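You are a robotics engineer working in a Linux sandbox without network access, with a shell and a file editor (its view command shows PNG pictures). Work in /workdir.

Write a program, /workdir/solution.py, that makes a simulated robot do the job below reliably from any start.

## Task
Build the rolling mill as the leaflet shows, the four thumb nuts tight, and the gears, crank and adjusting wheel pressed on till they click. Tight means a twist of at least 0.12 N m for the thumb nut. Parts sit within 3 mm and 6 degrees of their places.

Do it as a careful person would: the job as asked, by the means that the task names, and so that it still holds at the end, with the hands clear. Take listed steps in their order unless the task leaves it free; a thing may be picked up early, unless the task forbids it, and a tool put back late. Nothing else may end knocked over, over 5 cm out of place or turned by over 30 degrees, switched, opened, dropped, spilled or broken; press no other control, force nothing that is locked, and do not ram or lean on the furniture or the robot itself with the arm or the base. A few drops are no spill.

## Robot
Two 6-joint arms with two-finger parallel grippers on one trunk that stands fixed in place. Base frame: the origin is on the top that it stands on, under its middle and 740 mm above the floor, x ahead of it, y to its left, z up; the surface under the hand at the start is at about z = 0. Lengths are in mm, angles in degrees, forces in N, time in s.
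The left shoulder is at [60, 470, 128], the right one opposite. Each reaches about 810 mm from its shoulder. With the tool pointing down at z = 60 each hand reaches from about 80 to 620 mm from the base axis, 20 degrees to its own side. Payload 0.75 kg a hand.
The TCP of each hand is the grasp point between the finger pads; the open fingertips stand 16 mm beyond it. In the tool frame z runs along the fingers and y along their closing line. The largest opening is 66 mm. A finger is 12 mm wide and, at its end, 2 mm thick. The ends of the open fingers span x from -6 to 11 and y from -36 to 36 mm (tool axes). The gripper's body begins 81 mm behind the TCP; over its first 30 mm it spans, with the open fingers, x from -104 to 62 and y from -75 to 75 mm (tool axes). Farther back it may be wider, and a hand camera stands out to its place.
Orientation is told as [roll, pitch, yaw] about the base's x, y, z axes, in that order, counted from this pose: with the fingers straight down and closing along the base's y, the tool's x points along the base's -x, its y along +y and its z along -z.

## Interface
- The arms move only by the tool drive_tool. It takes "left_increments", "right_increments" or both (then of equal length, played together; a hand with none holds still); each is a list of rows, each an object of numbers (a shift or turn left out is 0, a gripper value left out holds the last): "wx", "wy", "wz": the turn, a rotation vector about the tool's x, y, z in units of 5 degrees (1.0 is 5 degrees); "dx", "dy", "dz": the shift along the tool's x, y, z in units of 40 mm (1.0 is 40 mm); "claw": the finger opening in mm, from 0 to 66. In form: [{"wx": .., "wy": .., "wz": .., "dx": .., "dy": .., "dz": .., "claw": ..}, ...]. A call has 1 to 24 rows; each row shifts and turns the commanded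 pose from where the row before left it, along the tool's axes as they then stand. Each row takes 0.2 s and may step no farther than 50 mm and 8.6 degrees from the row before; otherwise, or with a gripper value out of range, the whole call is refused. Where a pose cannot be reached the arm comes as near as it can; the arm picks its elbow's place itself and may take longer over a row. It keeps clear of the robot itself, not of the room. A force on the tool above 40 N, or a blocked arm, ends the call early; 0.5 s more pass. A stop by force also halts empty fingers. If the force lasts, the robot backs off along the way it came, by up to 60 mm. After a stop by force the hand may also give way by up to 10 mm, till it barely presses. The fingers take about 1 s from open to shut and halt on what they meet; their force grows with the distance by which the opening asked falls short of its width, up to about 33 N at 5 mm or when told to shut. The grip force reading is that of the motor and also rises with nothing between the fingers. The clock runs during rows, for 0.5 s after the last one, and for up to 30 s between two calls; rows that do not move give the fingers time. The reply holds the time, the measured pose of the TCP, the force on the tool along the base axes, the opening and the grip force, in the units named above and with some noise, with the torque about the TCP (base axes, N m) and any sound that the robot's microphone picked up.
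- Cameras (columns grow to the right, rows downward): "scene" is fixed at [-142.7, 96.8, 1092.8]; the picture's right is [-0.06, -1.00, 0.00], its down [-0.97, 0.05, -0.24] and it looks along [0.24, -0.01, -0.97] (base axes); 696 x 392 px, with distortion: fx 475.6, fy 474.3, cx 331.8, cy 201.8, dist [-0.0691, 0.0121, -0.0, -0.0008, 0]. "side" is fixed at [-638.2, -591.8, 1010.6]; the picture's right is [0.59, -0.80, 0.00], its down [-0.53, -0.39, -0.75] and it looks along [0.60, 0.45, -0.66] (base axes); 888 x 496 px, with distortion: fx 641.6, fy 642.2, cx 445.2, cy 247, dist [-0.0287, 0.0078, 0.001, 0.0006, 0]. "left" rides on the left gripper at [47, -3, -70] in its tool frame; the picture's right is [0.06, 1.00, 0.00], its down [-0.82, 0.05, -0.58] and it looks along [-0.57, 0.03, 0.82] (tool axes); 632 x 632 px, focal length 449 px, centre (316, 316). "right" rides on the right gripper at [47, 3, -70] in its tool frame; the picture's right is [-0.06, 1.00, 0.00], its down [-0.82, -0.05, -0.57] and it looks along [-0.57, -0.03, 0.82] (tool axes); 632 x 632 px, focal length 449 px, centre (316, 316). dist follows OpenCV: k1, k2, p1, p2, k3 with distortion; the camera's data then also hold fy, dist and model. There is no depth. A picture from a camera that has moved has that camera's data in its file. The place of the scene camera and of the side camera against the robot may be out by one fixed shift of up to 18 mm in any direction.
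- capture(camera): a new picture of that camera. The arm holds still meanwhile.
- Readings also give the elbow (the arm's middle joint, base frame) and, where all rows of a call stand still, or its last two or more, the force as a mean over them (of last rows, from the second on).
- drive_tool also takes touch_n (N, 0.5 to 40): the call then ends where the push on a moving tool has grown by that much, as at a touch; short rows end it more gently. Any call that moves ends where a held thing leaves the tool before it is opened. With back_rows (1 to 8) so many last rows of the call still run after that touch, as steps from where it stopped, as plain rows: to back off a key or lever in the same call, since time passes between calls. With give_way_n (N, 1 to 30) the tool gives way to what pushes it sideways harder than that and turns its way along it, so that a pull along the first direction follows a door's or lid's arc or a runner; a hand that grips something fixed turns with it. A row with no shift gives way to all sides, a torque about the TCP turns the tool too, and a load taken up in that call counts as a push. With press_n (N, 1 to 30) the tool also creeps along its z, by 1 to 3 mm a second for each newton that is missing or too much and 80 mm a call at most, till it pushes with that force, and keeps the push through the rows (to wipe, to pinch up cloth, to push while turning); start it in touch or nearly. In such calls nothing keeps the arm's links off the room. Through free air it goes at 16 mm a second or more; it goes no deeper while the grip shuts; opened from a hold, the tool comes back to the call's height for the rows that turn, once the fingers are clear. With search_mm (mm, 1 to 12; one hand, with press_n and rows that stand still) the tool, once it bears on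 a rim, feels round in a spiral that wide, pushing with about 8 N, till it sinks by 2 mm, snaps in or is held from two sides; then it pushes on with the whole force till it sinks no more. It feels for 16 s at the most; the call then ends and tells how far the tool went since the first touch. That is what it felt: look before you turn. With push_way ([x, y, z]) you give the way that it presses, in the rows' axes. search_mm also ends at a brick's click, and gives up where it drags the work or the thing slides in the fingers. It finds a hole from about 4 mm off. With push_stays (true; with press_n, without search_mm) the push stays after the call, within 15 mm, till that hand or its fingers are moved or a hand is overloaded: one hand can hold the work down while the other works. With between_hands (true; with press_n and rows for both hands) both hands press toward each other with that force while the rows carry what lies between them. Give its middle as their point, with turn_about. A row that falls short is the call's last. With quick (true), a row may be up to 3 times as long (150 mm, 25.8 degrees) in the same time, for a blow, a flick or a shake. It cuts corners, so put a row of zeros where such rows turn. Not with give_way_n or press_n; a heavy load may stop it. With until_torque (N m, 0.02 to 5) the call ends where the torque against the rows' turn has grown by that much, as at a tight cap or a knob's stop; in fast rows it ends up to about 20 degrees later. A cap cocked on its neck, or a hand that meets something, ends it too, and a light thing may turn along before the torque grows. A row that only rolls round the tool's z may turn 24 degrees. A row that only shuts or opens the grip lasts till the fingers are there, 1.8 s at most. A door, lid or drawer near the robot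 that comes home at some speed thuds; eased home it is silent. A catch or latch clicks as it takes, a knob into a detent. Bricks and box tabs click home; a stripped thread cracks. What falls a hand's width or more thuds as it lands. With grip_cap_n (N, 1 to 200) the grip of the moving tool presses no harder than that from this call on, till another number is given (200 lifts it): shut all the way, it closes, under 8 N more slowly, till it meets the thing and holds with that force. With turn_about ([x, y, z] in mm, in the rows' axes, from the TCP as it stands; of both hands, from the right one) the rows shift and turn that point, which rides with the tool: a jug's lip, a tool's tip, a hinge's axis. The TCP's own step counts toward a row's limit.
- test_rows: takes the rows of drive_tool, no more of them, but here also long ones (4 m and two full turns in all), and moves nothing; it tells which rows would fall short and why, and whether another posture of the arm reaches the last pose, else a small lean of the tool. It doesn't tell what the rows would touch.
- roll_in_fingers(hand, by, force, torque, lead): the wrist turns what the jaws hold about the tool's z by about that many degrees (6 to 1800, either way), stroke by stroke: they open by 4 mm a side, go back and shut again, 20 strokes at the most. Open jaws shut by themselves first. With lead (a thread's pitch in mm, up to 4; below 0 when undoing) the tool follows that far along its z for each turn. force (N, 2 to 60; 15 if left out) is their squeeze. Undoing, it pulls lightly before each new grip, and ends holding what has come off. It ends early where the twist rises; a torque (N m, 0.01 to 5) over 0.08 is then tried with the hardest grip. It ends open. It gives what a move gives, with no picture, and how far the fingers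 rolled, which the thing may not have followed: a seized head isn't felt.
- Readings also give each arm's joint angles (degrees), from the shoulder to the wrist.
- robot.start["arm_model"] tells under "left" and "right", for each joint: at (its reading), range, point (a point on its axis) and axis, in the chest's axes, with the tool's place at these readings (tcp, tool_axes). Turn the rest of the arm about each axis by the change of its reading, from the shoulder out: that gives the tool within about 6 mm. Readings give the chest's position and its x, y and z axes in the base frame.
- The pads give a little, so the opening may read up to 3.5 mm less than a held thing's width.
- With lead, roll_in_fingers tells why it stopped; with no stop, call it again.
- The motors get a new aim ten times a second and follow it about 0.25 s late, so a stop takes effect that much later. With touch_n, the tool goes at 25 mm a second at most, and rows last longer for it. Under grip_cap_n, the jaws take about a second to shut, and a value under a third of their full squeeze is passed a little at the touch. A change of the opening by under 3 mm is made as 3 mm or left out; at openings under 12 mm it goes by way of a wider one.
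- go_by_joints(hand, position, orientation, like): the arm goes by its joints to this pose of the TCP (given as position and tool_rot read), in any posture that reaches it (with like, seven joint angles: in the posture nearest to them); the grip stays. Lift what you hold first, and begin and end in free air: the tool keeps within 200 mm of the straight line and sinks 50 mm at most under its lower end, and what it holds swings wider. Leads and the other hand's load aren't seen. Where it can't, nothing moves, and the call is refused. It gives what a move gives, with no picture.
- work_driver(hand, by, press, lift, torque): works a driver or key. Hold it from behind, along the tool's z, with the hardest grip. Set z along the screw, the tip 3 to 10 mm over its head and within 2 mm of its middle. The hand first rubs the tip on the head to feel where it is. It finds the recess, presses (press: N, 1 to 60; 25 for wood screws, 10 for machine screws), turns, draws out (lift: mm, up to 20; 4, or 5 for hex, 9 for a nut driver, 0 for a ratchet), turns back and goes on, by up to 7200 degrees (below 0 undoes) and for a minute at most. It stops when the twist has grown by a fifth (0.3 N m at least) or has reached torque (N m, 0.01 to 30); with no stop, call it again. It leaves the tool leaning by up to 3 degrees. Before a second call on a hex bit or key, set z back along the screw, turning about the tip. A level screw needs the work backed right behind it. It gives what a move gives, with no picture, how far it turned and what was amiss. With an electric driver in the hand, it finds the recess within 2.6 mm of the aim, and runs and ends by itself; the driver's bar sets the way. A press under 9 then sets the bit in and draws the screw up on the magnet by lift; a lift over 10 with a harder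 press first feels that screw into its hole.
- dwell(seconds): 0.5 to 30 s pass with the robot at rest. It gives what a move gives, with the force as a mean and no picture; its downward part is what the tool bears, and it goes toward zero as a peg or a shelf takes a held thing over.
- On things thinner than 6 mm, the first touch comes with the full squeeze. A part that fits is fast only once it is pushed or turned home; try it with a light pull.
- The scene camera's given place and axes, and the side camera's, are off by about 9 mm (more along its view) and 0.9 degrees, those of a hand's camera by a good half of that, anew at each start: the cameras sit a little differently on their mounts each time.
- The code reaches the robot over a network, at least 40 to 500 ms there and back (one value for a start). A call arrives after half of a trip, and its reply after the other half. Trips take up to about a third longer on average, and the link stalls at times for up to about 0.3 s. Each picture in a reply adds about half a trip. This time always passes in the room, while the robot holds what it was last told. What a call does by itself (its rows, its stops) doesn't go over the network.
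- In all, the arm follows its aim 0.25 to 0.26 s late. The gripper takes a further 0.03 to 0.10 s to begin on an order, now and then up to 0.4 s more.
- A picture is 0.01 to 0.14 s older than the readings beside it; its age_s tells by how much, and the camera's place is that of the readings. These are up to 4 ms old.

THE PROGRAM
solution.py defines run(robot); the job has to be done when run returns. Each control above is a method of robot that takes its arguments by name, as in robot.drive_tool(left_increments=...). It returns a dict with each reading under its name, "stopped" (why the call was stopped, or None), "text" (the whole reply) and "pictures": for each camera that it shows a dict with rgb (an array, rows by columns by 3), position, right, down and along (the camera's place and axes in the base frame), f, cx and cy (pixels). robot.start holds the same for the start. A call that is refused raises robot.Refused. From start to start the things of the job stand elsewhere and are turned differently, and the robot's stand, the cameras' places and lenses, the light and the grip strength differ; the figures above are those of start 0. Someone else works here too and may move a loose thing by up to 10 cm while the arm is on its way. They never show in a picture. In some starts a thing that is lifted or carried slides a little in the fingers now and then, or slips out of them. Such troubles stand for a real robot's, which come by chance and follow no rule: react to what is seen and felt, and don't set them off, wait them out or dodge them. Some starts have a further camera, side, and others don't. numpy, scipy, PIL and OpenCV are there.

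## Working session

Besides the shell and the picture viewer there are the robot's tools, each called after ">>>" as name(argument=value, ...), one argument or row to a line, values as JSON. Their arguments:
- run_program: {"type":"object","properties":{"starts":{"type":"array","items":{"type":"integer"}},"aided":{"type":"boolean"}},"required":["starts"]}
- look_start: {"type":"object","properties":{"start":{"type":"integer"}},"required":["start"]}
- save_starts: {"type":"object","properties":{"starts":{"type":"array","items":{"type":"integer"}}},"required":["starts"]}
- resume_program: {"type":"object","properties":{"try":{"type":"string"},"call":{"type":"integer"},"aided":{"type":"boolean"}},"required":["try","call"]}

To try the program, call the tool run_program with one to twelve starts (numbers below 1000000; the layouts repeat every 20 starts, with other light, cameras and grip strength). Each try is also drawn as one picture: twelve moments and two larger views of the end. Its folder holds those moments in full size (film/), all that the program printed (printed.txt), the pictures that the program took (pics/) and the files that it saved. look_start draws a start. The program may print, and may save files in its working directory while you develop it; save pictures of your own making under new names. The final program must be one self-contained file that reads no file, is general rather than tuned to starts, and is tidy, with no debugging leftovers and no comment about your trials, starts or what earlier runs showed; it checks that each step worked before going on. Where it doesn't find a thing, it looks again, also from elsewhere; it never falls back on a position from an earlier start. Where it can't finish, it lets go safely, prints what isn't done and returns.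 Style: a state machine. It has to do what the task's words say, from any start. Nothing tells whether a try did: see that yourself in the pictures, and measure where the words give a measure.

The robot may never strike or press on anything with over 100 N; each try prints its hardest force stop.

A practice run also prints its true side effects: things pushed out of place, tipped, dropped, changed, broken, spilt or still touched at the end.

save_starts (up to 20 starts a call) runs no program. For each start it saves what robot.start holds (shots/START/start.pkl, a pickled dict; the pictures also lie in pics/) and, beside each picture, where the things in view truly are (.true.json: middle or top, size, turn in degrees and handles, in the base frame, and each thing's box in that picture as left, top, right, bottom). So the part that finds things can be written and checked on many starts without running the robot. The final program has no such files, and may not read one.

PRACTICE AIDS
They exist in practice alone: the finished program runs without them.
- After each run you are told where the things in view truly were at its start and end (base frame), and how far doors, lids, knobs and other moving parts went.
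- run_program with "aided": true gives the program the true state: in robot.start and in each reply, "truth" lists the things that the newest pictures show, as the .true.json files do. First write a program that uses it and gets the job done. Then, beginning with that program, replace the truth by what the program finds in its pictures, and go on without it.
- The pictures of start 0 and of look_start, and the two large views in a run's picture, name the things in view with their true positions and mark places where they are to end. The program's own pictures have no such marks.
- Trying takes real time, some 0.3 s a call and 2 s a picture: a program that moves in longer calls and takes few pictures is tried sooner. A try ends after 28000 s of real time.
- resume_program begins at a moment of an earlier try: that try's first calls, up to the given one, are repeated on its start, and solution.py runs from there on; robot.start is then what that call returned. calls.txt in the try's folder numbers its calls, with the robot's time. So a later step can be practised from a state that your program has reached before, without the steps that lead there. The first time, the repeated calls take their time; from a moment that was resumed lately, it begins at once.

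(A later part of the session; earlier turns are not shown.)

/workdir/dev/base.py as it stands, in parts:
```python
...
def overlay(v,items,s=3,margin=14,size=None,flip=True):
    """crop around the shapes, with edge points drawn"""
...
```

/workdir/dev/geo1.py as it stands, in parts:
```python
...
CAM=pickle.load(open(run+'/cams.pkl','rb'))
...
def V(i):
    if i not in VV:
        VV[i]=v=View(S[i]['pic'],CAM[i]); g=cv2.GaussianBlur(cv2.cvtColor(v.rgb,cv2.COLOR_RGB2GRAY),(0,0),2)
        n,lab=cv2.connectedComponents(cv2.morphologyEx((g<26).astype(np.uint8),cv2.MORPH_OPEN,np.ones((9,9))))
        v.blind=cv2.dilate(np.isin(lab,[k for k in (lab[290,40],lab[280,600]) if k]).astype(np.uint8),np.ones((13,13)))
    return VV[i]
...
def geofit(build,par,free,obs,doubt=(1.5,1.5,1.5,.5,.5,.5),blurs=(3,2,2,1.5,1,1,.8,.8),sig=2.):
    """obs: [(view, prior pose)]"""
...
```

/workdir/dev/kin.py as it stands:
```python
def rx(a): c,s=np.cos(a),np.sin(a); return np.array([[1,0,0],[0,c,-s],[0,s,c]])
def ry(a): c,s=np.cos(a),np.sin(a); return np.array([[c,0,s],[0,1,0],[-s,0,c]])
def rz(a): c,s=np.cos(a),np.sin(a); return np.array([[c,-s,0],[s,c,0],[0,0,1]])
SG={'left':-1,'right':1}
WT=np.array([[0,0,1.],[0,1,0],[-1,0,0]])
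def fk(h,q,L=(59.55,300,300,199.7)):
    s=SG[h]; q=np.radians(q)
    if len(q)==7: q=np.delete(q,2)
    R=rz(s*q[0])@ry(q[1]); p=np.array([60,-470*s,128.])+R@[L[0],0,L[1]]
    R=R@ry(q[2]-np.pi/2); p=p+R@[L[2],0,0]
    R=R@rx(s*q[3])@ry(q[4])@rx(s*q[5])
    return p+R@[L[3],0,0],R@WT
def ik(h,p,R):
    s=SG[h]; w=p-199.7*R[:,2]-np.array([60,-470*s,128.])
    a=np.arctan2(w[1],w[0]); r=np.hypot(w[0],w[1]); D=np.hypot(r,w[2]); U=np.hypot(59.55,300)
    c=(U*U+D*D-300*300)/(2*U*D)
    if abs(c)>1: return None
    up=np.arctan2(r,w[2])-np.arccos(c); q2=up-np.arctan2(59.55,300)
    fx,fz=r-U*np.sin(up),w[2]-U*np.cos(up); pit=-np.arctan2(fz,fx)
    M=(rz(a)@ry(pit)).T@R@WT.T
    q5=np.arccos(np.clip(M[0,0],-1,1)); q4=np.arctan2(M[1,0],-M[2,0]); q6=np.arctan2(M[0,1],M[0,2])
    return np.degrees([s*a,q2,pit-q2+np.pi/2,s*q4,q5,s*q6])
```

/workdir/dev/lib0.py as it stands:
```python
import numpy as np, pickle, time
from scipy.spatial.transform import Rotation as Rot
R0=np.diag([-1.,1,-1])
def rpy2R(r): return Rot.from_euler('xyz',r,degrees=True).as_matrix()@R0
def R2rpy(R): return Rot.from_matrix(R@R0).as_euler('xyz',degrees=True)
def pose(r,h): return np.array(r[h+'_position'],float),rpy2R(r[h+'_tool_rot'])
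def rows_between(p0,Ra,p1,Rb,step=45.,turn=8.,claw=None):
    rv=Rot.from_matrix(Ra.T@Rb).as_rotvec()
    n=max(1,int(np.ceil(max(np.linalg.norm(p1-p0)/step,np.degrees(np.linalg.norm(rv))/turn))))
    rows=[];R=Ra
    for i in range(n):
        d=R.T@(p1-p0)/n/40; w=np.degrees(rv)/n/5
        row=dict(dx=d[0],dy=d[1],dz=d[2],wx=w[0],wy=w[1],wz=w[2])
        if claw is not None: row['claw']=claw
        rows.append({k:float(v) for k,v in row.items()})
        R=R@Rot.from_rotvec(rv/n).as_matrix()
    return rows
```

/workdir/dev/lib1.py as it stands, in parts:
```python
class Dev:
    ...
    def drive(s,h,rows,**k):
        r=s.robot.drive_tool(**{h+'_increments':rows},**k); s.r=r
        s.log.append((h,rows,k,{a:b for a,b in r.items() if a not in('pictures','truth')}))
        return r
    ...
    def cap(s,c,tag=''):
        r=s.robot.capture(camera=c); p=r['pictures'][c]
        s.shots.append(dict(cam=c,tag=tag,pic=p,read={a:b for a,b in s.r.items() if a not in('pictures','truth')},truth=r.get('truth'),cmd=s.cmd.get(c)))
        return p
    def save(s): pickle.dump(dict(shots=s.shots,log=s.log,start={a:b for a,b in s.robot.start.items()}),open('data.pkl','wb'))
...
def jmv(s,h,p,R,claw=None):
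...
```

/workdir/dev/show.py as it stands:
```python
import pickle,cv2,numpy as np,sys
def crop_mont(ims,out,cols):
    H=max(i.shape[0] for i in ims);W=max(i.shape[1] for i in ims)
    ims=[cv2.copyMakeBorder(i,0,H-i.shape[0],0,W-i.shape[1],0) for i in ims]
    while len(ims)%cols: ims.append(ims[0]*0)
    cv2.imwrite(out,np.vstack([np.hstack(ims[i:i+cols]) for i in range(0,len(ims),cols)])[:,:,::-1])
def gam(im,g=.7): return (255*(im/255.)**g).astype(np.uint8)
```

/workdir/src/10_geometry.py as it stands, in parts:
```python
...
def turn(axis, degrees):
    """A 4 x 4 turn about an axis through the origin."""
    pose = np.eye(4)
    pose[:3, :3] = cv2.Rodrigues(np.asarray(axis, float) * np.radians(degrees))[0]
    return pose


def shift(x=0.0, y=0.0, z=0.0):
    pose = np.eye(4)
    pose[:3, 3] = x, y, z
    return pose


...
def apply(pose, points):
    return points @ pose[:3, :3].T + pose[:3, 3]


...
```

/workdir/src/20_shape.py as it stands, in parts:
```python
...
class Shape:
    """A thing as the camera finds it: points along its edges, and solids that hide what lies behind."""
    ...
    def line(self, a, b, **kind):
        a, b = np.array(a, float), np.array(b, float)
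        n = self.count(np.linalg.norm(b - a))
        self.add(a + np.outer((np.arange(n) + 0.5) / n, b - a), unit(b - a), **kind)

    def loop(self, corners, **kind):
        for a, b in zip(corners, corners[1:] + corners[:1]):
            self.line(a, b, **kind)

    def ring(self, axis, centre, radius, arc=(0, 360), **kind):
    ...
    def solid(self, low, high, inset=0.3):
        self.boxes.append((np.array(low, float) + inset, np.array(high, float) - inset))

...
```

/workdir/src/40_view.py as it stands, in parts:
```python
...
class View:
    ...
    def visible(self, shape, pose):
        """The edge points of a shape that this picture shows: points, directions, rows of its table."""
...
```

View /workdir/pics/a.png

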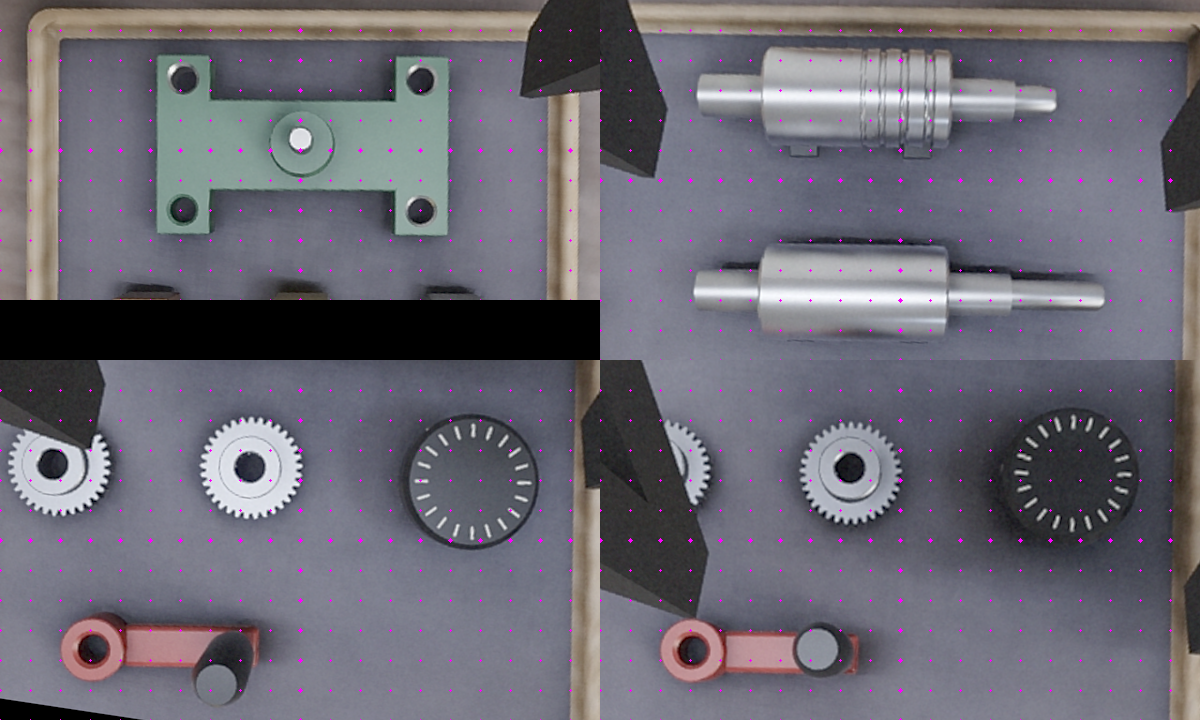

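View /workdir/pics/b.png

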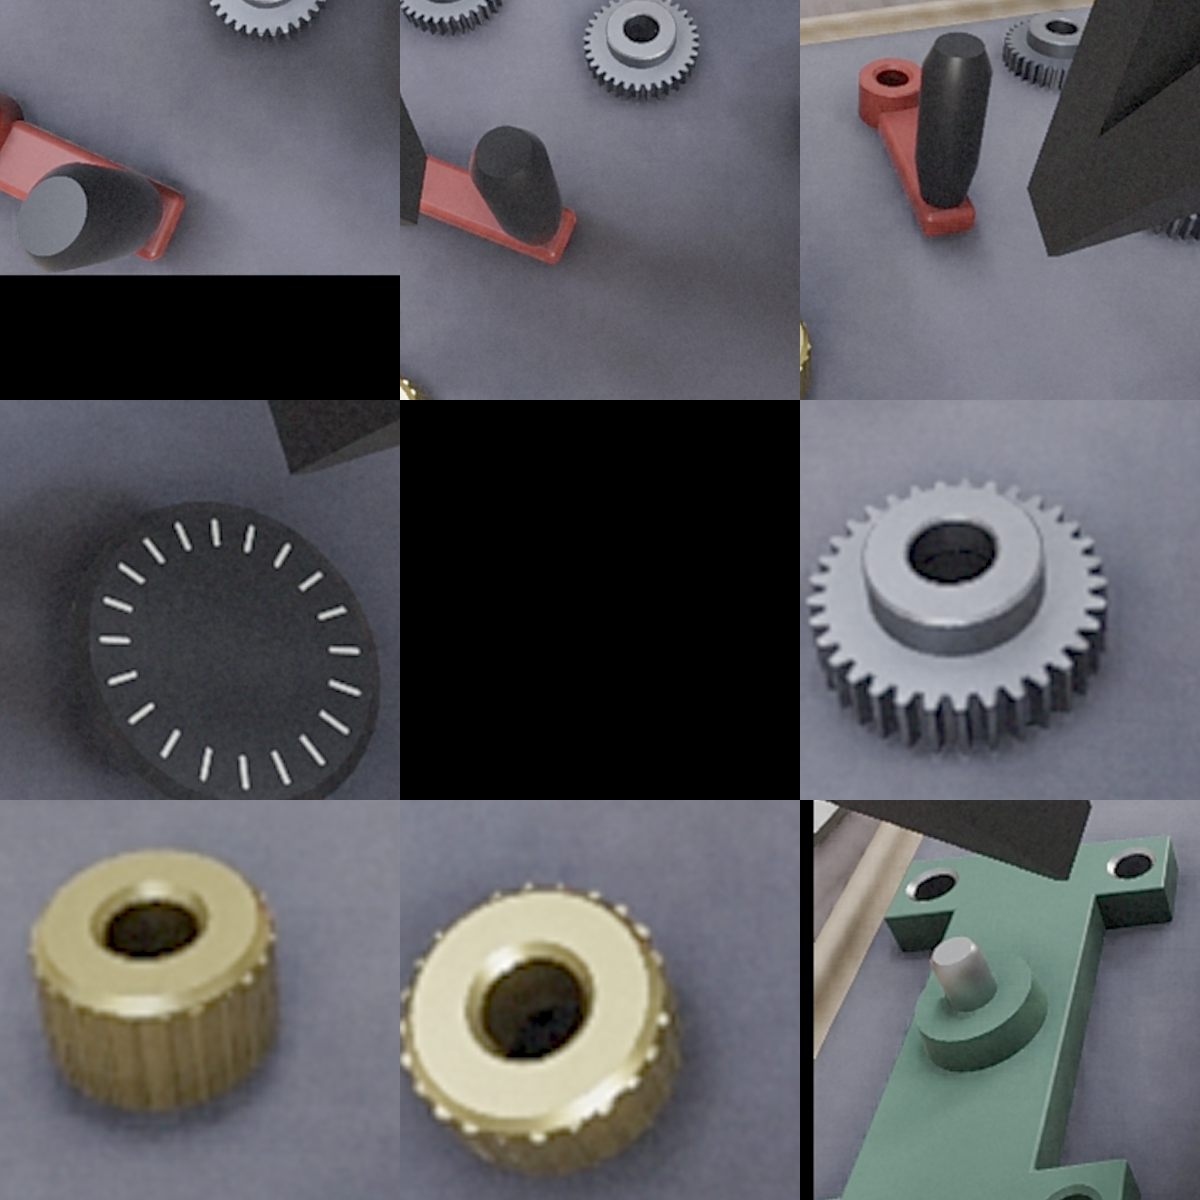

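```bash
cd /workdir; cat > /tmp/t.py <<'EOF'
exec(open('/workdir/dev/geo1.py').read())
import inspect
A=np.array
def defaults(f): return {k:p.default for k,p in inspect.signature(f).parameters.items()}
def yoke(h=12,a=31,b=49,l=30,w=15,br=10,bh=20,sr=4,sh=32,hr=4.4,st=3.3):
    s=Shape(1.2)
    half=[(a,w),(a,l),(b,l),(b,-l),(a,-l),(a,-w)]; cs=half+[(-x,-y) for x,y in half]
    s.loop([(x,y,h) for x,y in cs]); s.loop([(x,y,0) for x,y in cs],weight=.5)
    for x,y in cs: s.line((x,y,0),(x,y,h),weight=.5)
    s.solid((-b,-w,0),(b,w,h)); s.solid((a,-l,0),(b,l,h)); s.solid((-b,-l,0),(-a,l,h))
    for i,j in itertools.product((-1,1),(-1,1)): s.ring(2,A([40*i,22*j,h-.7]),hr)
    s.rod(2,(0,0,h),bh-h,br); s.rod(2,(0,0,bh),sh-bh-.8,sr,rims=(1,0)); s.ring(2,A([0,0,sh]),st)
    return s
def roller(R=16,L=30,rj=7,j0=51,j1=51,rs=5,e=83):
    s=Shape(1.2); s.rod(0,(-L,0,0),2*L,R); s.rod(0,(-j0,0,0),j0-L,rj,rims=(1,.5)); s.rod(0,(L,0,0),j1-L,rj,rims=(.5,1)); s.rod(0,(j1,0,0),e-j1,rs,rims=(.5,1)); return s
def gear(h=8,ro=17,ri=14.9,rh=10,H=14,rb=5.2):
    s=Shape(1.); s.rod(2,(0,0,0),h,ri,rims=(0,1),weight=0); s.ring(2,A([0,0,h]),ro); s.rod(2,(0,0,h),H-h,rh); s.ring(2,A([0,0,H-.4]),rb); return s
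def nut(r=10.3,h=14,rt=9.2,rb=3.8,rc=4.7):
    s=Shape(1.); s.rod(2,(0,0,0),h-1,r,rims=(.5,1)); s.ring(2,A([0,0,h]),rt); s.ring(2,A([0,0,h-1]),rb); s.ring(2,A([0,0,h]),rc); return s
def wheel(r=22,h=24,t=12,r0=15,r1=19,tw=.5):
    s=Shape(1.); s.rod(2,(0,0,h-t),t-1,r,rims=(.5,1))
    for k in range(20):
        T=turn(Z,18*k); s.loop(list(apply(T,A([(r0,-tw,h),(r1,-tw,h),(r1,tw,h),(r0,tw,h)]))))
    return s
def crank(rh=10,H=14,rb=5.2,w=7,l=55,h=8,hx=48,hr=7.5,top=52,rt=5.2,h0=20,h1=46):
    s=Shape(1.2); s.rod(2,(0,0,0),H,rh,rims=(.5,1)); s.ring(2,A([0,0,H-.7]),rb); s.box((5,-w,0),(l,w,h),1.); s.rod(2,(hx,0,h0),h1-h0,hr,rims=(0,0)); s.ring(2,A([hx,0,top]),rt); s.rods.append((2,A([hx,0,h]),top-h,5.5)); return s
TR=shift(120,-240,0)@turn(Z,-87)
R=[13,14,15,16,17,18,19,20,21,22,23,24,26,27,28,11]
ims=[]
def go(f,places,ids,fix=(),doubt=(2,2,.7,.5,.5,1),blurs=(5,4,3,3,2,2,1.5,1,1,.8,.8,.8),mn=80,sig=2,**kw):
    par={**defaults(f),**kw}; sh=f(**par)
    obs=[(V(i),p) for i in ids for p in places if len(V(i).visible(sh,p)[0])>mn and np.linalg.norm(CAM[i][:3,3]-p[:3,3])<260]
    print(f.__name__); par,sh,poses=geofit(f,par,[k for k in par if k not in fix],obs,doubt=doubt,blurs=blurs,sig=sig)
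    o=np.argsort([np.linalg.norm(v.pose[:3,3]-T[:3,3]) for v,T in obs])[[0,2,4]]
    ims.extend([overlay(obs[j][0],[(sh,poses[j])],size=230) for j in o])
go(yoke,[shift(257,254,6)@turn(Z,-80)@shift(.7,2.3,0)],[41,42,43,44,45,46,48,49,50])
R0=shift(248,-230,22)@turn(Z,-87)
go(roller,[R0@shift(-15.5,-37,0)],R); go(roller,[R0@shift(-14.5,28.5,0)],R,e=66)
go(gear,[TR@shift(-16.5,24,6),TR@shift(-82,24,6)],R,fix=['H'])
go(nut,[shift(x-3,y,6) for x,y in((29,-160),(31,-212),(34,-264),(37,-316))],R,fix=['h'],mn=60,blurs=(8,6,5,4,3,3,2,2,1.5,1,1,.8,.8,.8))
go(wheel,[TR@shift(53.5,23.5,6)],R,sig=4)
go(crank,[TR@shift(-69,-37,6)],R,sig=4)
crop_mont(ims,'pics/a.png',6)
EOF
time python3 /tmp/t.py
```

```text
yoke
h=11.24(0.10) a=31.12(0.03) b=48.91(0.04) l=29.89(0.03) w=14.92(0.03) br=10.33(0.02) bh=19.85(0.13) sr=3.97(0.04) sh=31.76(0.14) hr=4.38(0.02) st=3.27(0.03)
scores [0.81 0.72 0.75 0.76 0.71 0.72 0.75]
mean dev [-0.86 -0.35 -0.07 -0.06  0.06 -0.4 ]
roller
R=15.84(0.04) L=29.34(0.05) rj=6.78(0.03) j0=52.37(0.11) j1=50.85(0.08) rs=4.23(0.03) e=81.53(0.15)
scores [0.64 0.51 0.57 0.56 0.6  0.62 0.55 0.5  0.61]
mean dev [ 1.43 -0.25  0.01 -0.   -0.33 -0.65]
roller
R=15.91(0.05) L=29.41(0.07) rj=6.99(0.04) j0=51.76(0.14) j1=50.43(0.11) rs=4.70(0.05) e=64.60(0.13)
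scores [0.6  0.66 0.67 0.58 0.58]
mean dev [ 1.25 -0.85 -0.15 -0.    0.78 -0.47]
gear
h=8.12(0.05) ro=15.61(0.03) ri=15.61(0.03) rh=10.31(0.02) rb=5.08(0.03)
scores [0.53 0.54 0.53 0.56 0.52 0.53 0.52 0.55 0.7  0.58 0.57 0.6  0.48 0.56 0.58 0.68 0.66 0.65 0.57]
mean dev [-0.04  0.68 -0.01  0.04  0.1   0.  ]
nut
r=9.99(0.02) rt=10.05(0.02) rb=8.76(0.02) rc=9.04(0.02)
scores [0.12 0.51 0.44 0.62 0.36 0.35 0.56 0.57 0.51 0.32 0.54 0.45 0.54 0.51 0.55 0.58 0.32 0.35 0.5  0.31 0.37 0.31 0.56 0.38 0.51 0.46 0.33]
mean dev [-0.39  1.83  0.14 -0.05  0.01  0.  ]
wheel
r=21.12(0.12) h=21.86(0.89) t=8.52(0.22) r0=20.30(0.12) r1=20.35(0.12) tw=0.52(0.07)
scores [0.22 0.53 0.1  0.2  0.54 0.31 0.59 0.38 0.38 0.63]
mean dev [ 1.09 -1.9  -0.01 -0.31  0.02  0.01]
crank
rh=10.37(0.03) H=13.40(0.16) rb=5.32(0.07) w=6.90(0.03) l=54.71(0.12) h=6.59(0.15) hx=46.78(0.17) hr=7.84(0.04) top=53.66(0.28) rt=5.51(0.03) h0=20.00(4.00) h1=46.00(4.00)
scores [0.73 0.74 0.8  0.8  0.78 0.57 0.73 0.76 0.74 0.79 0.74]
mean dev [-0.31  0.38  0.06 -0.05  0.12 -0.93]
real	0m10.945s
user	0m10.876s
sys	0m0.370s
```

View /workdir/pics/a.png

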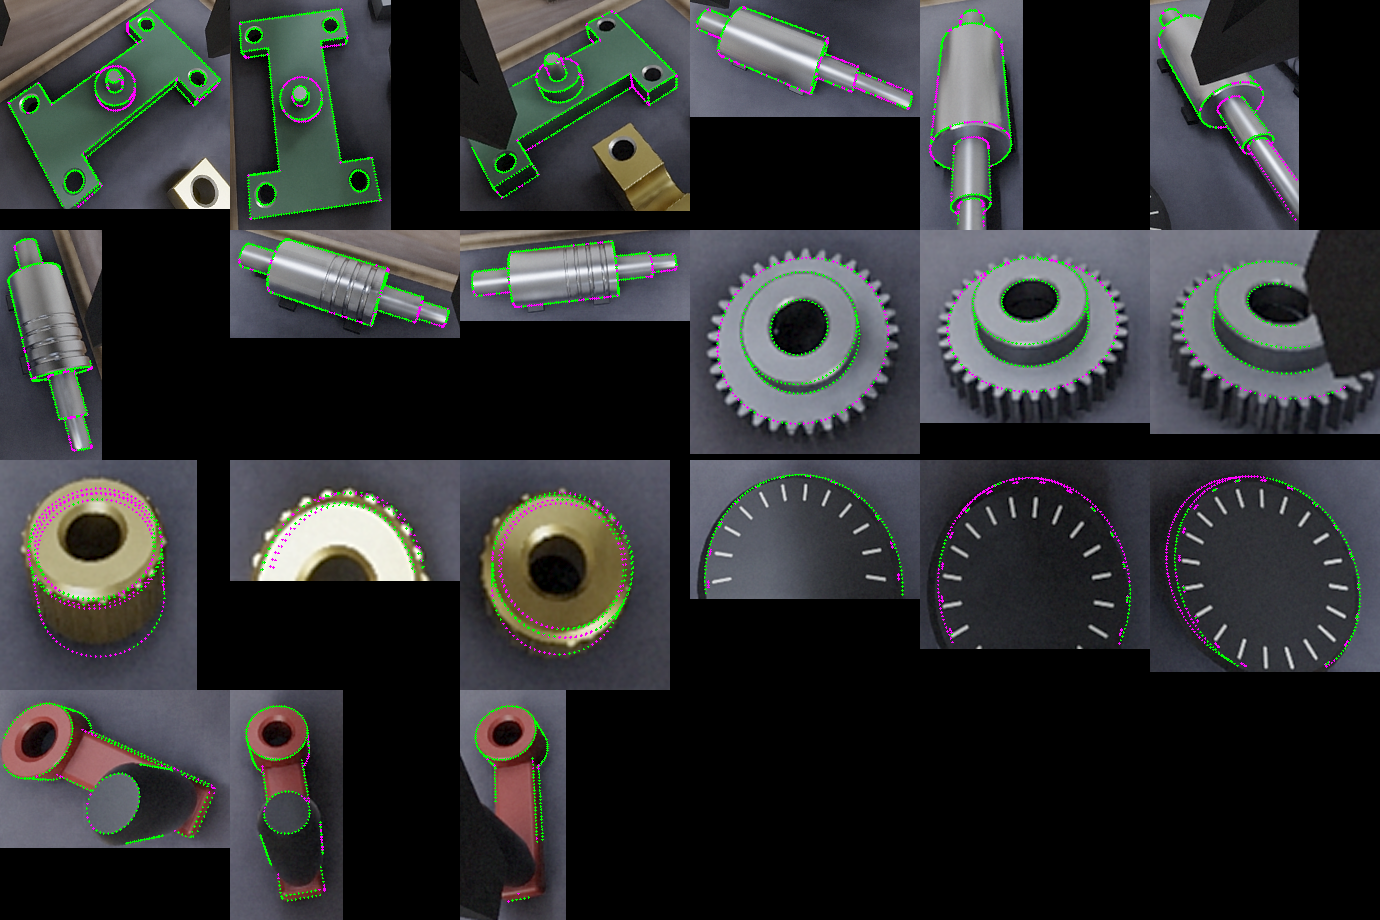

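```bash
cd /workdir; cat dev/lib0.py dev/kin.py dev/lib1.py > solution.py; cat >> solution.py <<'EOF'
def run(robot):
  d=Dev(robot); out=[]
  np.set_printoptions(precision=2,suppress=True,linewidth=170)
  try:
    for h,p in(('right',[170,-30,190]),('left',[120,240,120])):
        sg=SG[h]
        d.jmv(h,[220,-sg*250,260],[0,0,sg*60]); d.jmv(h,p,[0,0,sg*90])
        q0=ik(h,*d.cmd[h])
        def step(q,tag,wait=1):
            P=fk(h,q); rows=rows_between(*d.cmd[h],*P)+[{}]*wait; r=d.drive(h,rows); d.cmd[h]=P
            qm=ik(h,*pose(r,h)); out.append((h,tag,q.copy(),qm,r['t'],r[h+'_wrist_force'],r[h+'_wrist_torque']))
        for k in range(4): step(q0,'rest',3)
        for off in [.2,.4,.6,.8,1,1.3,1.6,2,2.5,2.3,2.1,1.9,1.7,1.5,1.3,1.0,.7,.4,0,-.5,-1,-1,-1,-.5,0,.5,0]:
            step(q0+off*np.array([1,1,-1,2,2,2]),'ramp')
        for a in(2,1.5):
            step(q0+2,'away')
            qs=[q0+a*(1-k/12)*(-1)**k*np.array([.6,.6,.8,1,1,1]) for k in range(1,13)]
            rows=[];c=d.cmd[h]
            for q in qs: P=fk(h,q); rows+=rows_between(*c,*P); c=P
            r=d.drive(h,rows); d.cmd[h]=c; out.append((h,'dither',q0,ik(h,*pose(r,h)),r['t'],r[h+'_wrist_force'],r[h+'_wrist_torque']))
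        step(q0+2,'away'); step(q0,'back',0); step(q0,'rest',0);step(q0,'rest',0); step(q0,'rest',20); step(q0,'rest',20)
        d.jmv(h,[220,-sg*250,260],[0,0,sg*60])
        for o in out:
            if o[0]==h: print(o[1],o[4],o[2]-q0,o[3]-o[2],o[5])
    d.jmv('left',[210,150,220],[0,0,0])
    d.jmv('right',[210,-130,260],[0,-55,90]); d.cap('right','hand')
    d.jmv('left',[210,150,220],[0,0,-90]); d.cap('right','hand')
    d.jmv('left',[210,150,220],[0,0,-180],claw=18); d.cap('right','hand')
    d.jmv('left',[210,150,220],[0,0,-90]);d.jmv('left',[210,150,220],[0,0,0]);d.jmv('left',[210,150,220],[0,0,90]); d.cap('right','hand')
  finally: d.save(); pickle.dump(out,open('lag.pkl','wb'))
EOF
cat > /tmp/t.py <<'EOF'
exec(open('dev/lib0.py').read());exec(open('dev/kin.py').read())
np.set_printoptions(precision=2,suppress=True,linewidth=170)
S=pickle.load(open('runs/005_start8/data.pkl','rb'))['shots']
prev=None
for s in S[:29]:
    h=s['cam']; qc=ik(h,*s['cmd']); qm=ik(h,*pose(s['read'],h))
    if prev is not None: print(np.round(qc-prev),qm-qc)
    prev=qc
EOF
python3 /tmp/t.py
```

```text
[ 36.  44. -48.   0.   4.  36.] [ 0.03  0.15  0.84 -0.67 -0.08 -0.31]
[ -7.   8. -10.   8.   9. -35.] [ 0.62  0.52 -0.28 -1.01  0.33  0.5 ]
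[  6. -27.  44. -11. -34. -26.] [-0.14  1.37 -0.25 -0.61  0.29  0.54]
[ -3.  31. -51.   1.  39. -34.] [ 0.43  1.07 -1.22 -0.95  0.78  0.26]
[ -5. -36.  60.   7. -48.  -5.] [ 0.34  1.25 -0.29 -0.91  0.22  0.46]
[  2.  20. -32.  -5.  26. -27.] [-0.18  0.37  0.14 -0.65  0.4   0.35]
[  9.  12. -20. -15.  13. -25.] [ 0.08  0.73 -0.47 -0.76  0.67  0.27]
[ -8. -15.  21.  15. -11.  57.] [ 0.61  1.77 -1.05 -0.9   0.7  -0.33]
[ 4.  1. -5.  0.  4. 49.] [ 0.04  1.13  0.41 -0.85 -0.1  -0.04]
[ 12.   4.   5. -15.  -9.  56.] [-0.08  0.46 -0.5  -0.6   0.62 -0.12]
[ -32.  -40.   80.   86.  -69. -181.] [ 0.35 -0.19 -0.37 -1.64 -0.41  1.28]
[ -1.   9.   6.  47.   7. -49.] [-0.04 -0.31 -0.28 -0.29 -0.79  0.14]
[ -14.    6.  -43. -108.   57.  182.] [ 0.55 -0.15 -0.56 -0.38  0.09 -0.1 ]
[  9.  -6.  17. -10. -22. -20.] [-0.15  0.76 -0.84 -0.37  0.56  0.8 ]
[  4.   8.  -8.  -6.   9. -55.] [-0.15  0.22  0.11 -0.65  0.12  0.75]
[-21. -19.  23.  26. -23. -35.] [ 0.65  0.68 -0.56 -0.37 -0.32  0.53]
[ 22.   4. -17.  -8.  32. 121.] [-0.09  0.21  0.27 -0.43 -0.2   0.06]
[ 14.  -3.  13. -13. -19. -14.] [-0.11  0.87 -0.51 -0.56 -0.17  1.03]
[  2.   9.  -8.  -3.   9. -57.] [-0.08 -0.03  0.41 -0.5  -0.1   0.87]
[-18. -27.  25.  18. -23. -27.] [ 0.78  0.47 -0.47 -1.06 -0.35  1.04]
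[ 14.  16. -26.  -1.  32. 109.] [ 0.11  0.01  0.49 -0.68 -0.42  0.19]
[ 16.  -1.  11. -14. -16. -11.] [-0.25  0.67 -0.43 -0.68 -0.06  0.73]
[ -1.   9.  -8.  -1.   9. -60.] [ 0.11  0.1   0.49 -0.81 -0.16  0.64]
[ -8. -31.  26.   7. -24. -11.] [ 0.88  0.81 -0.3  -1.42 -0.51  1.34]
[  5.  19. -27.   9.  29.  95.] [-0.01  0.17  0.47 -0.86 -0.36 -0.1 ]
[ 17.   3.   8. -15. -14.  -9.] [-0.22  0.44 -0.34 -0.94 -0.09  0.98]
[ -3.   9.  -8.   1.   9. -64.] [ 0.24  0.06  0.61 -0.87 -0.18  0.37]
[  7. -31.  26.  -7. -24.  10.] [-0.19  0.7  -0.14 -1.16 -0.22  0.53]
```

>>> run_program(
  starts=[8],
  aided=true,
)

```text
start 8: the program ran to its end; ended at 153 s after 112 calls; force stops 0; side effects: none; picture: runs/006_start8/film.png
truly, at the start (base frame, mm): mill frame middle [173.0, 8.0, 73.0], turned -94.0 degrees; bottom bearing middle [84.0, 275.0, 16.0], turned -80.0 degrees; bottom bearing middle [168.0, 291.0, 16.0], turned -80.0 degrees; spacer bearing middle [94.0, 224.0, 23.0], turned -80.0 degrees; spacer bearing middle [177.0, 240.0, 23.0], turned -80.0 degrees; pressure block middle [103.0, 173.0, 17.0], turned -80.0 degrees; pressure block middle [187.0, 189.0, 17.0], turned -80.0 degrees; plain roller middle [216.0, -234.0, 22.0], turned 3.0 degrees; grooved roller middle [280.0, -222.0, 22.0], turned 3.0 degrees; yoke middle [257.0, 254.0, 22.0], turned -80.0 degrees; thumb nut middle [29.0, -160.0, 13.0], turned -87.0 degrees; thumb nut middle [31.0, -212.0, 13.0], turned -87.0 degrees; thumb nut middle [34.0, -264.0, 13.0], turned -87.0 degrees; thumb nut middle [37.0, -316.0, 13.0], turned -87.0 degrees; gear middle [145.0, -158.0, 13.0], turned -87.0 degrees; gear middle [148.0, -224.0, 13.0], turned -87.0 degrees
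truly, at the end (base frame, mm): mill frame middle [173.0, 8.0, 73.0], turned -94.0 degrees; bottom bearing middle [84.0, 275.0, 16.0], turned -80.0 degrees; bottom bearing middle [168.0, 291.0, 16.0], turned -80.0 degrees; spacer bearing middle [94.0, 224.0, 23.0], turned -80.0 degrees; spacer bearing middle [177.0, 240.0, 23.0], turned -80.0 degrees; pressure block middle [103.0, 173.0, 17.0], turned -80.0 degrees; pressure block middle [187.0, 189.0, 17.0], turned -80.0 degrees; plain roller middle [216.0, -234.0, 22.0], turned 3.0 degrees; grooved roller middle [280.0, -222.0, 22.0], turned 3.0 degrees; yoke middle [257.0, 254.0, 22.0], turned -80.0 degrees; thumb nut middle [29.0, -160.0, 13.0], turned -87.0 degrees; thumb nut middle [31.0, -212.0, 13.0], turned -87.0 degrees; thumb nut middle [34.0, -264.0, 13.0], turned -87.0 degrees; thumb nut middle [37.0, -316.0, 13.0], turned -87.0 degrees; gear middle [145.0, -158.0, 13.0], turned -87.0 degrees; gear middle [148.0, -224.0, 13.0], turned -87.0 degrees
.23] [-0.1, -2.7, 0.8]
ramp 94.7 [0. 0. 0. 0. 0. 0.] [ 0.62  0.93 -0.07 -1.1  -0.08  0.93] [-0.1, -4.1, -0.1]
ramp 95.8 [-0.5 -0.5  0.5 -1.  -1.  -1. ] [ 0.64  0.85 -0.03 -1.21  0.04  0.88] [0.8, -4.4, 0.4]
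ramp 96.8 [-1. -1.  1. -2. -2. -2.] [ 0.7   0.77  0.06 -1.09 -0.18  1.04] [-0.3, -3.3, 0.7]
ramp 97.9 [-1. -1.  1. -2. -2. -2.] [ 0.67  0.69  0.15 -1.06 -0.28  1.  ] [0.1, -4.4, 0.5]
ramp 98.9 [-1. -1.  1. -2. -2. -2.] [ 0.69  0.75  0.12 -1.09 -0.22  1.03] [-1.1, -3.2, 0.9]
ramp 100.0 [-0.5 -0.5  0.5 -1.  -1.  -1. ] [ 0.16  0.26  0.56 -1.3  -0.41  0.55] [-0.4, 0.9, 0.9]
ramp 101.0 [0. 0. 0. 0. 0. 0.] [-0.    0.18  0.87 -1.32 -0.33  0.4 ] [-0.3, 2.8, -1.8]
ramp 102.1 [ 0.5  0.5 -0.5  1.   1.   1. ] [ 0.1  -0.08  1.09 -1.26 -0.52  0.6 ] [-0.4, 3.7, -0.3]
ramp 103.1 [0. 0. 0. 0. 0. 0.] [ 0.57  0.39  0.56 -1.18 -0.29  1.11] [-0.1, -0.9, 0.8]
away 104.2 [2. 2. 2. 2. 2. 2.] [-0.62 -0.07  0.06 -1.19 -0.28 -0.34] [0.7, 0.1, 1.5]
dither 107.8 [0. 0. 0. 0. 0. 0.] [ 0.39  0.32  0.39 -1.21 -0.37  0.84] [-0.5, 1.6, -0.2]
away 108.9 [2. 2. 2. 2. 2. 2.] [ 0.28  0.05  0.12 -1.23 -0.4   0.46] [-0.4, -0.9, 1.6]
dither 112.1 [0. 0. 0. 0. 0. 0.] [ 0.54  0.55  0.41 -1.18 -0.3   0.99] [0.6, -0.6, 0.5]
away 113.2 [2. 2. 2. 2. 2. 2.] [ 0.34 -0.11  0.25 -1.31 -0.3   0.95] [1.3, 0.2, 1.6]
back 114.0 [0. 0. 0. 0. 0. 0.] [ 0.4   0.86  0.88 -0.82  0.03  0.61] [-0.8, -0.2, -2.2]
rest 114.8 [0. 0. 0. 0. 0. 0.] [ 0.4   0.79  0.85 -0.9   0.01  0.64] [-1.5, -0.6, -2.2]
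rest 115.7 [0. 0. 0. 0. 0. 0.] [ 0.43  0.83  0.72 -0.9   0.1   0.66] [-1.3, -0.9, -1.8]
rest 120.5 [0. 0. 0. 0. 0. 0.] [ 0.37  0.79  0.64 -0.95 -0.    0.62] [-1.2, 0.4, -2.0]
rest 125.4 [0. 0. 0. 0. 0. 0.] [ 0.33  0.68  0.59 -0.9  -0.03  0.56] [-0.5, -0.7, -1.3]
left [210. 150. 220.] [0. 0. 0.] -> [210.9, 152.6, 215.1] [1.1, -0.7, -0.1] [-1.1, 4.1, -2.6] None 130.2
right [ 210. -130.  260.] [  0. -55.  90.] -> [208.4, -128.8, 256.9] [-0.5, -54.3, 90.6] [1.3, 3.1, 2.0] None 133.6
left [210. 150. 220.] [  0.   0. -90.] -> [210.0, 150.9, 215.2] [0.7, 0.9, -89.6] [-0.6, -0.2, -0.4] None 137.4
left [210. 150. 220.] [   0.    0. -180.] -> [210.6, 150.5, 215.3] [-0.8, 0.8, -179.7] [-0.3, -0.1, 0.3] None 141.2
left [210. 150. 220.] [  0.   0. -90.] -> [209.9, 150.8, 215.4] [0.6, 1.0, -90.5] [-0.2, 0.1, 0.9] None 145.2
left [210. 150. 220.] [0. 0. 0.] -> [209.6, 150.1, 215.2] [0.9, -0.5, -0.7] [-0.9, -0.7, -0.5] None 148.8
left [210. 150. 220.] [ 0.  0. 90.] -> [210.5, 151.3, 215.4] [-0.7, -1.1, 89.7] [-0.9, 1.9, -1.3] None 152.4
```

```bash
cd /workdir; head -48 $(ls -d runs/* | tail -1)/printed.txt | cut -c1-150
```

```text
right [ 220. -250.  260.] [ 0.  0. 60.] -> [221.5, -249.8, 261.3] [-0.3, -0.3, 59.5] [0.6, 1.5, 1.0] None 2.8
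right [170. -30. 190.] [ 0.  0. 90.] -> [171.3, -32.0, 187.1] [-0.5, 0.9, 89.5] [-1.0, -6.9, -2.1] None 5.2
right [ 220. -250.  260.] [ 0.  0. 60.] -> [218.2, -246.8, 258.0] [-0.5, 0.2, 60.6] [2.2, 2.9, 2.4] None 64.2
rest 6.7 [0. 0. 0. 0. 0. 0.] [ 0.1   0.29  0.1  -0.7   0.37  0.6 ] [-0.8, -6.4, -1.6]
rest 8.1 [0. 0. 0. 0. 0. 0.] [ 0.1   0.33  0.02 -0.7   0.41  0.6 ] [-1.8, -5.7, -1.7]
rest 9.6 [0. 0. 0. 0. 0. 0.] [ 0.08  0.26  0.12 -0.67  0.28  0.58] [-0.8, -5.1, -0.4]
rest 11.0 [0. 0. 0. 0. 0. 0.] [ 0.12  0.29  0.06 -0.77  0.29  0.62] [-0.7, -4.5, -1.1]
ramp 12.1 [ 0.2  0.2 -0.2  0.4  0.4  0.4] [-0.08  0.2   0.17 -1.12  0.08  0.23] [-1.0, -4.3, -1.4]
ramp 13.1 [ 0.4  0.4 -0.4  0.8  0.8  0.8] [-0.1   0.17  0.28 -0.98 -0.05  0.01] [0.0, -5.0, -1.0]
ramp 14.2 [ 0.6  0.6 -0.6  1.2  1.2  1.2] [-0.27  0.14  0.49 -0.71  0.03 -0.26] [-2.1, -5.3, -2.5]
ramp 15.2 [ 0.8  0.8 -0.8  1.6  1.6  1.6] [-0.05  0.2   0.38 -1.06 -0.01 -0.23] [-1.4, -5.6, -1.7]
ramp 16.2 [ 1.  1. -1.  2.  2.  2.] [-0.23  0.12  0.51 -0.92 -0.04  0.  ] [-0.6, -6.0, -1.6]
ramp 17.3 [ 1.3  1.3 -1.3  2.6  2.6  2.6] [-0.24  0.25  0.39 -0.72  0.   -0.16] [-1.2, -5.4, -2.3]
ramp 18.3 [ 1.6  1.6 -1.6  3.2  3.2  3.2] [-0.21  0.43  0.06 -0.86  0.44 -0.37] [-0.6, -7.6, -2.7]
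ramp 19.4 [ 2.  2. -2.  4.  4.  4.] [ 0.03  0.05  0.54 -0.85 -0.06  0.02] [-1.5, -7.5, -3.2]
ramp 20.4 [ 2.5  2.5 -2.5  5.   5.   5. ] [-0.19  0.16  0.47 -0.85 -0.07 -0.16] [-1.0, -7.5, -1.8]
ramp 21.5 [ 2.3  2.3 -2.3  4.6  4.6  4.6] [ 0.01  0.6  -0.07 -0.57  0.59  0.35] [-1.7, -3.4, -0.7]
ramp 22.5 [ 2.1  2.1 -2.1  4.2  4.2  4.2] [ 0.23  0.79 -0.28 -0.54  0.58  0.31] [-0.7, -2.0, -0.5]
ramp 23.6 [ 1.9  1.9 -1.9  3.8  3.8  3.8] [ 0.44  0.97 -0.47 -0.74  0.29  0.54] [1.5, 4.7, 1.3]
ramp 24.6 [ 1.7  1.7 -1.7  3.4  3.4  3.4] [ 0.63  1.1  -0.56 -0.64  0.6   0.81] [0.4, 2.6, -0.4]
ramp 25.7 [ 1.5  1.5 -1.5  3.   3.   3. ] [ 0.44  1.28 -0.52 -0.49  0.27  0.67] [0.8, 6.6, 1.5]
ramp 26.7 [ 1.3  1.3 -1.3  2.6  2.6  2.6] [ 0.55  1.38 -0.4  -0.8   0.23  0.43] [0.6, 7.3, 1.4]
ramp 27.8 [ 1.  1. -1.  2.  2.  2.] [ 0.49  1.47 -0.58 -0.79  0.21  0.64] [0.9, 7.1, 1.4]
ramp 28.8 [ 0.7  0.7 -0.7  1.4  1.4  1.4] [ 0.48  1.68 -0.84 -0.9   0.64  0.4 ] [1.3, 6.2, 1.4]
ramp 29.9 [ 0.4  0.4 -0.4  0.8  0.8  0.8] [ 0.37  1.66 -0.75 -0.41  0.63  0.49] [1.1, 6.4, 1.1]
ramp 30.9 [0. 0. 0. 0. 0. 0.] [ 0.4   1.6  -0.59 -0.67  0.47  0.4 ] [1.4, 7.2, 1.9]
ramp 32.0 [-0.5 -0.5  0.5 -1.  -1.  -1. ] [ 0.51  1.69 -0.81 -0.71  0.71  0.33] [0.9, 6.5, 1.4]
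ramp 33.0 [-1. -1.  1. -2. -2. -2.] [ 0.45  1.28 -0.35 -0.79  0.28  0.44] [1.6, 7.0, 1.9]
ramp 34.1 [-1. -1.  1. -2. -2. -2.] [ 0.44  1.27 -0.34 -0.79  0.29  0.43] [0.9, 6.7, 0.5]
ramp 35.1 [-1. -1.  1. -2. -2. -2.] [ 0.42  1.25 -0.32 -0.79  0.28  0.41] [2.0, 6.6, 0.3]
ramp 36.2 [-0.5 -0.5  0.5 -1.  -1.  -1. ] [-0.11  0.73  0.16 -0.68  0.17 -0.37] [-0.2, -0.3, -1.5]
ramp 37.2 [0. 0. 0. 0. 0. 0.] [-0.21  0.31  0.36 -0.95  0.23 -0.01] [-1.4, -6.7, -2.3]
ramp 38.3 [ 0.5  0.5 -0.5  1.   1.   1. ] [-0.19  0.22  0.42 -0.92  0.23  0.01] [-0.9, -6.5, -1.9]
ramp 39.3 [0. 0. 0. 0. 0. 0.] [ 0.28  0.66 -0.04 -0.59  0.57  0.58] [-0.8, -3.1, -1.9]
away 40.6 [2. 2. 2. 2. 2. 2.] [-0.17  0.31 -0.56 -0.93  0.21 -0.08] [-0.2, -0.1, 1.2]
dither 44.2 [0. 0. 0. 0. 0. 0.] [ 0.14  0.89  0.15 -0.7  -0.28  0.25] [0.9, 6.0, 1.4]
away 45.3 [2. 2. 2. 2. 2. 2.] [-0.16  0.37 -0.64 -0.83  0.24 -0.07] [0.4, -0.2, 1.2]
dither 48.5 [0. 0. 0. 0. 0. 0.] [ 0.14  0.78 -0.05 -0.72  0.12  0.25] [0.1, 1.8, 0.9]
away 49.6 [2. 2. 2. 2. 2. 2.] [-0.17  0.1  -0.17 -0.89 -0.17 -0.09] [1.2, 0.1, 1.6]
back 50.4 [0. 0. 0. 0. 0. 0.] [ 0.29  1.42  0.56 -0.64  0.23  0.5 ] [0.4, 0.7, -1.3]
rest 51.3 [0. 0. 0. 0. 0. 0.] [ 0.26  1.39  0.45 -0.71  0.25  0.48] [-0.5, 1.1, -2.1]
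rest 52.1 [0. 0. 0. 0. 0. 0.] [ 0.25  1.34  0.46 -0.69  0.19  0.46] [-1.2, 0.0, -3.5]
rest 57.0 [0. 0. 0. 0. 0. 0.] [ 0.24  1.34  0.22 -0.74  0.22  0.45] [0.3, 1.0, -1.7]
rest 61.8 [0. 0. 0. 0. 0. 0.] [ 0.24  1.22  0.19 -0.79  0.15  0.45] [0.5, 1.4, -1.7]
left [220. 250. 260.] [  0.   0. -60.] -> [220.7, 247.9, 258.7] [0.8, 0.4, -59.6] [2.1, -3.0, 1.4] None 67.0
left [120. 240. 120.] [  0.   0. -90.] -> [122.1, 240.3, 114.7] [0.8, 1.0, -89.5] [1.0, -3.0, 0.8] None 69.0
left [220. 250. 260.] [  0.   0. -60.] -> [218.7, 249.9, 256.0] [0.9, 0.4, -60.7] [-2.8, 3.5, -3.2] None 127.4
rest 70.5 [0. 0. 0. 0. 0. 0.] [ 0.34  1.01  0.25 -1.1  -0.48  1.25] [1.1, -2.8, -0.3]
```

```bash
cd /workdir; cat > /tmp/t.py <<'EOF'
exec(open('dev/lib0.py').read());exec(open('dev/kin.py').read());exec(open('dev/show.py').read())
np.set_printoptions(precision=2,suppress=True,linewidth=170)
O=pickle.load(open('runs/006_start8/lag.pkl','rb')); D=pickle.load(open('runs/006_start8/data.pkl','rb'))
R={r['t']:r for h,rows,k,r in D['log']}
for o in O[2:24]:
    h=o[0];pc,Rc=fk(h,o[2]);pm,Rm=fk(h,o[3]);r=R[o[4]];qj=np.delete(r[h+'_joint angles'],2)
    print(o[2]-O[0][2],qj-o[2],pm-pc,Rot.from_matrix(Rm@Rc.T).as_rotvec(degrees=True),fk(h,qj)[0]-pm)
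crop_mont([gam(s['pic']['rgb'][::-1,::-1][:480,60:560],.6) for s in D['shots']],'pics/a.png',2)
EOF
python3 /tmp/t.py
```

```text
[0. 0. 0. 0. 0. 0.] [ 0.14  0.29  0.07 -0.7   0.34  0.54] [ 1.4 -1.5 -2.7] [-0.8 -0.5 -0.5] [-0.35  0.09  0.05]
[0. 0. 0. 0. 0. 0.] [ 0.14  0.29 -0.03 -0.7   0.34  0.54] [ 1.5 -1.3 -2.6] [-0.8 -0.6 -0.5] [-0.36  0.23  0.47]
[ 0.2  0.2 -0.2  0.4  0.4  0.4] [-0.06  0.19  0.17 -1.1   0.04  0.14] [ 4.2  -1.76 -2.47] [-0.71 -0.98 -0.29] [-0.12  0.19  0.08]
[ 0.4  0.4 -0.4  0.8  0.8  0.8] [-0.16  0.19  0.37 -1.   -0.06 -0.06] [ 3.91 -1.6  -2.76] [-0.61 -0.86 -0.09] [ 0.52 -0.41 -0.69]
[ 0.6  0.6 -0.6  1.2  1.2  1.2] [-0.26  0.19  0.37 -0.8   0.14 -0.26] [ 4.11 -2.72 -3.67] [-0.8  -0.53 -0.  ] [0.25 0.03 0.22]
[ 0.8  0.8 -0.8  1.6  1.6  1.6] [-0.06  0.19  0.47 -1.1  -0.06 -0.26] [ 3.72 -2.02 -3.59] [-0.79 -0.9   0.2 ] [ 0.21 -0.2  -0.41]
[ 1.  1. -1.  2.  2.  2.] [-0.16  0.09  0.57 -1.   -0.06 -0.06] [ 4.52 -2.61 -3.62] [-0.78 -0.76 -0.22] [-0.26 -0.14 -0.11]
[ 1.3  1.3 -1.3  2.6  2.6  2.6] [-0.26  0.29  0.37 -0.7   0.04 -0.26] [ 4.02 -2.06 -4.06] [-0.78 -0.55 -0.07] [ 0.12 -0.04 -0.2 ]
[ 1.6  1.6 -1.6  3.2  3.2  3.2] [-0.16  0.39  0.07 -0.9   0.44 -0.46] [ 4.23 -2.27 -3.73] [-1.08 -0.62  0.19] [-0.21 -0.02  0.25]
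[ 2.  2. -2.  4.  4.  4.] [ 0.04  0.09  0.37 -0.8   0.04 -0.06] [ 2.32 -2.19 -3.25] [-0.69 -0.72  0.01] [-0.16  0.33  0.52]
[ 2.5  2.5 -2.5  5.   5.   5. ] [-0.16  0.19  0.37 -0.8   0.04 -0.16] [ 4.1  -2.06 -3.77] [-0.69 -0.71 -0.02] [-0.38  0.06  0.24]
[ 2.3  2.3 -2.3  4.6  4.6  4.6] [ 0.04  0.59 -0.03 -0.6   0.64  0.24] [ 1.61 -1.61 -4.31] [-1.24 -0.36 -0.29] [-0.16 -0.29 -0.12]
[ 2.1  2.1 -2.1  4.2  4.2  4.2] [ 0.24  0.79 -0.23 -0.5   0.64  0.34] [ 0.02 -0.33 -4.77] [-1.2  -0.32 -0.03] [-0.26 -0.34 -0.23]
[ 1.9  1.9 -1.9  3.8  3.8  3.8] [ 0.44  0.99 -0.43 -0.7   0.34  0.44] [-0.58  1.66 -5.34] [-0.96 -0.59 -0.07] [-0.14 -0.28 -0.37]
[ 1.7  1.7 -1.7  3.4  3.4  3.4] [ 0.64  1.19 -0.63 -0.6   0.74  0.74] [-2.48  1.37 -5.83] [-1.3  -0.44 -0.14] [-0.22 -0.09 -0.32]
[ 1.5  1.5 -1.5  3.   3.   3. ] [ 0.44  1.29 -0.63 -0.5   0.34  0.74] [-1.28  2.4  -7.44] [-1.14 -0.29 -0.21] [0.1  0.14 0.41]
[ 1.3  1.3 -1.3  2.6  2.6  2.6] [ 0.54  1.49 -0.53 -0.8   0.34  0.44] [-1.08  2.14 -8.96] [-1.38 -0.54  0.14] [ 0.11  0.17 -0.17]
[ 1.  1. -1.  2.  2.  2.] [ 0.54  1.49 -0.63 -0.8   0.34  0.64] [-0.48  2.89 -8.72] [-1.27 -0.55 -0.13] [-0.39 -0.18  0.11]
[ 0.7  0.7 -0.7  1.4  1.4  1.4] [ 0.54  1.69 -0.93 -0.9   0.74  0.44] [-0.09  2.48 -8.92] [-1.65 -0.55  0.1 ] [-0.45  0.07  0.33]
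[ 0.4  0.4 -0.4  0.8  0.8  0.8] [ 0.44  1.59 -0.73 -0.4   0.64  0.44] [-0.99  2.4  -9.26] [-1.6  -0.05 -0.1 ] [-0.56 -0.04  0.45]
[0. 0. 0. 0. 0. 0.] [ 0.34  1.69 -0.73 -0.7   0.64  0.34] [-0.3  2.2 -9.6] [-1.6 -0.3  0. ] [ 0.58 -0.12  0.01]
[-0.5 -0.5  0.5 -1.  -1.  -1. ] [ 0.54  1.69 -0.83 -0.7   0.74  0.34] [-1.    2.52 -9.09] [-1.7  -0.29  0.18] [-0.23  0.04  0.03]
```

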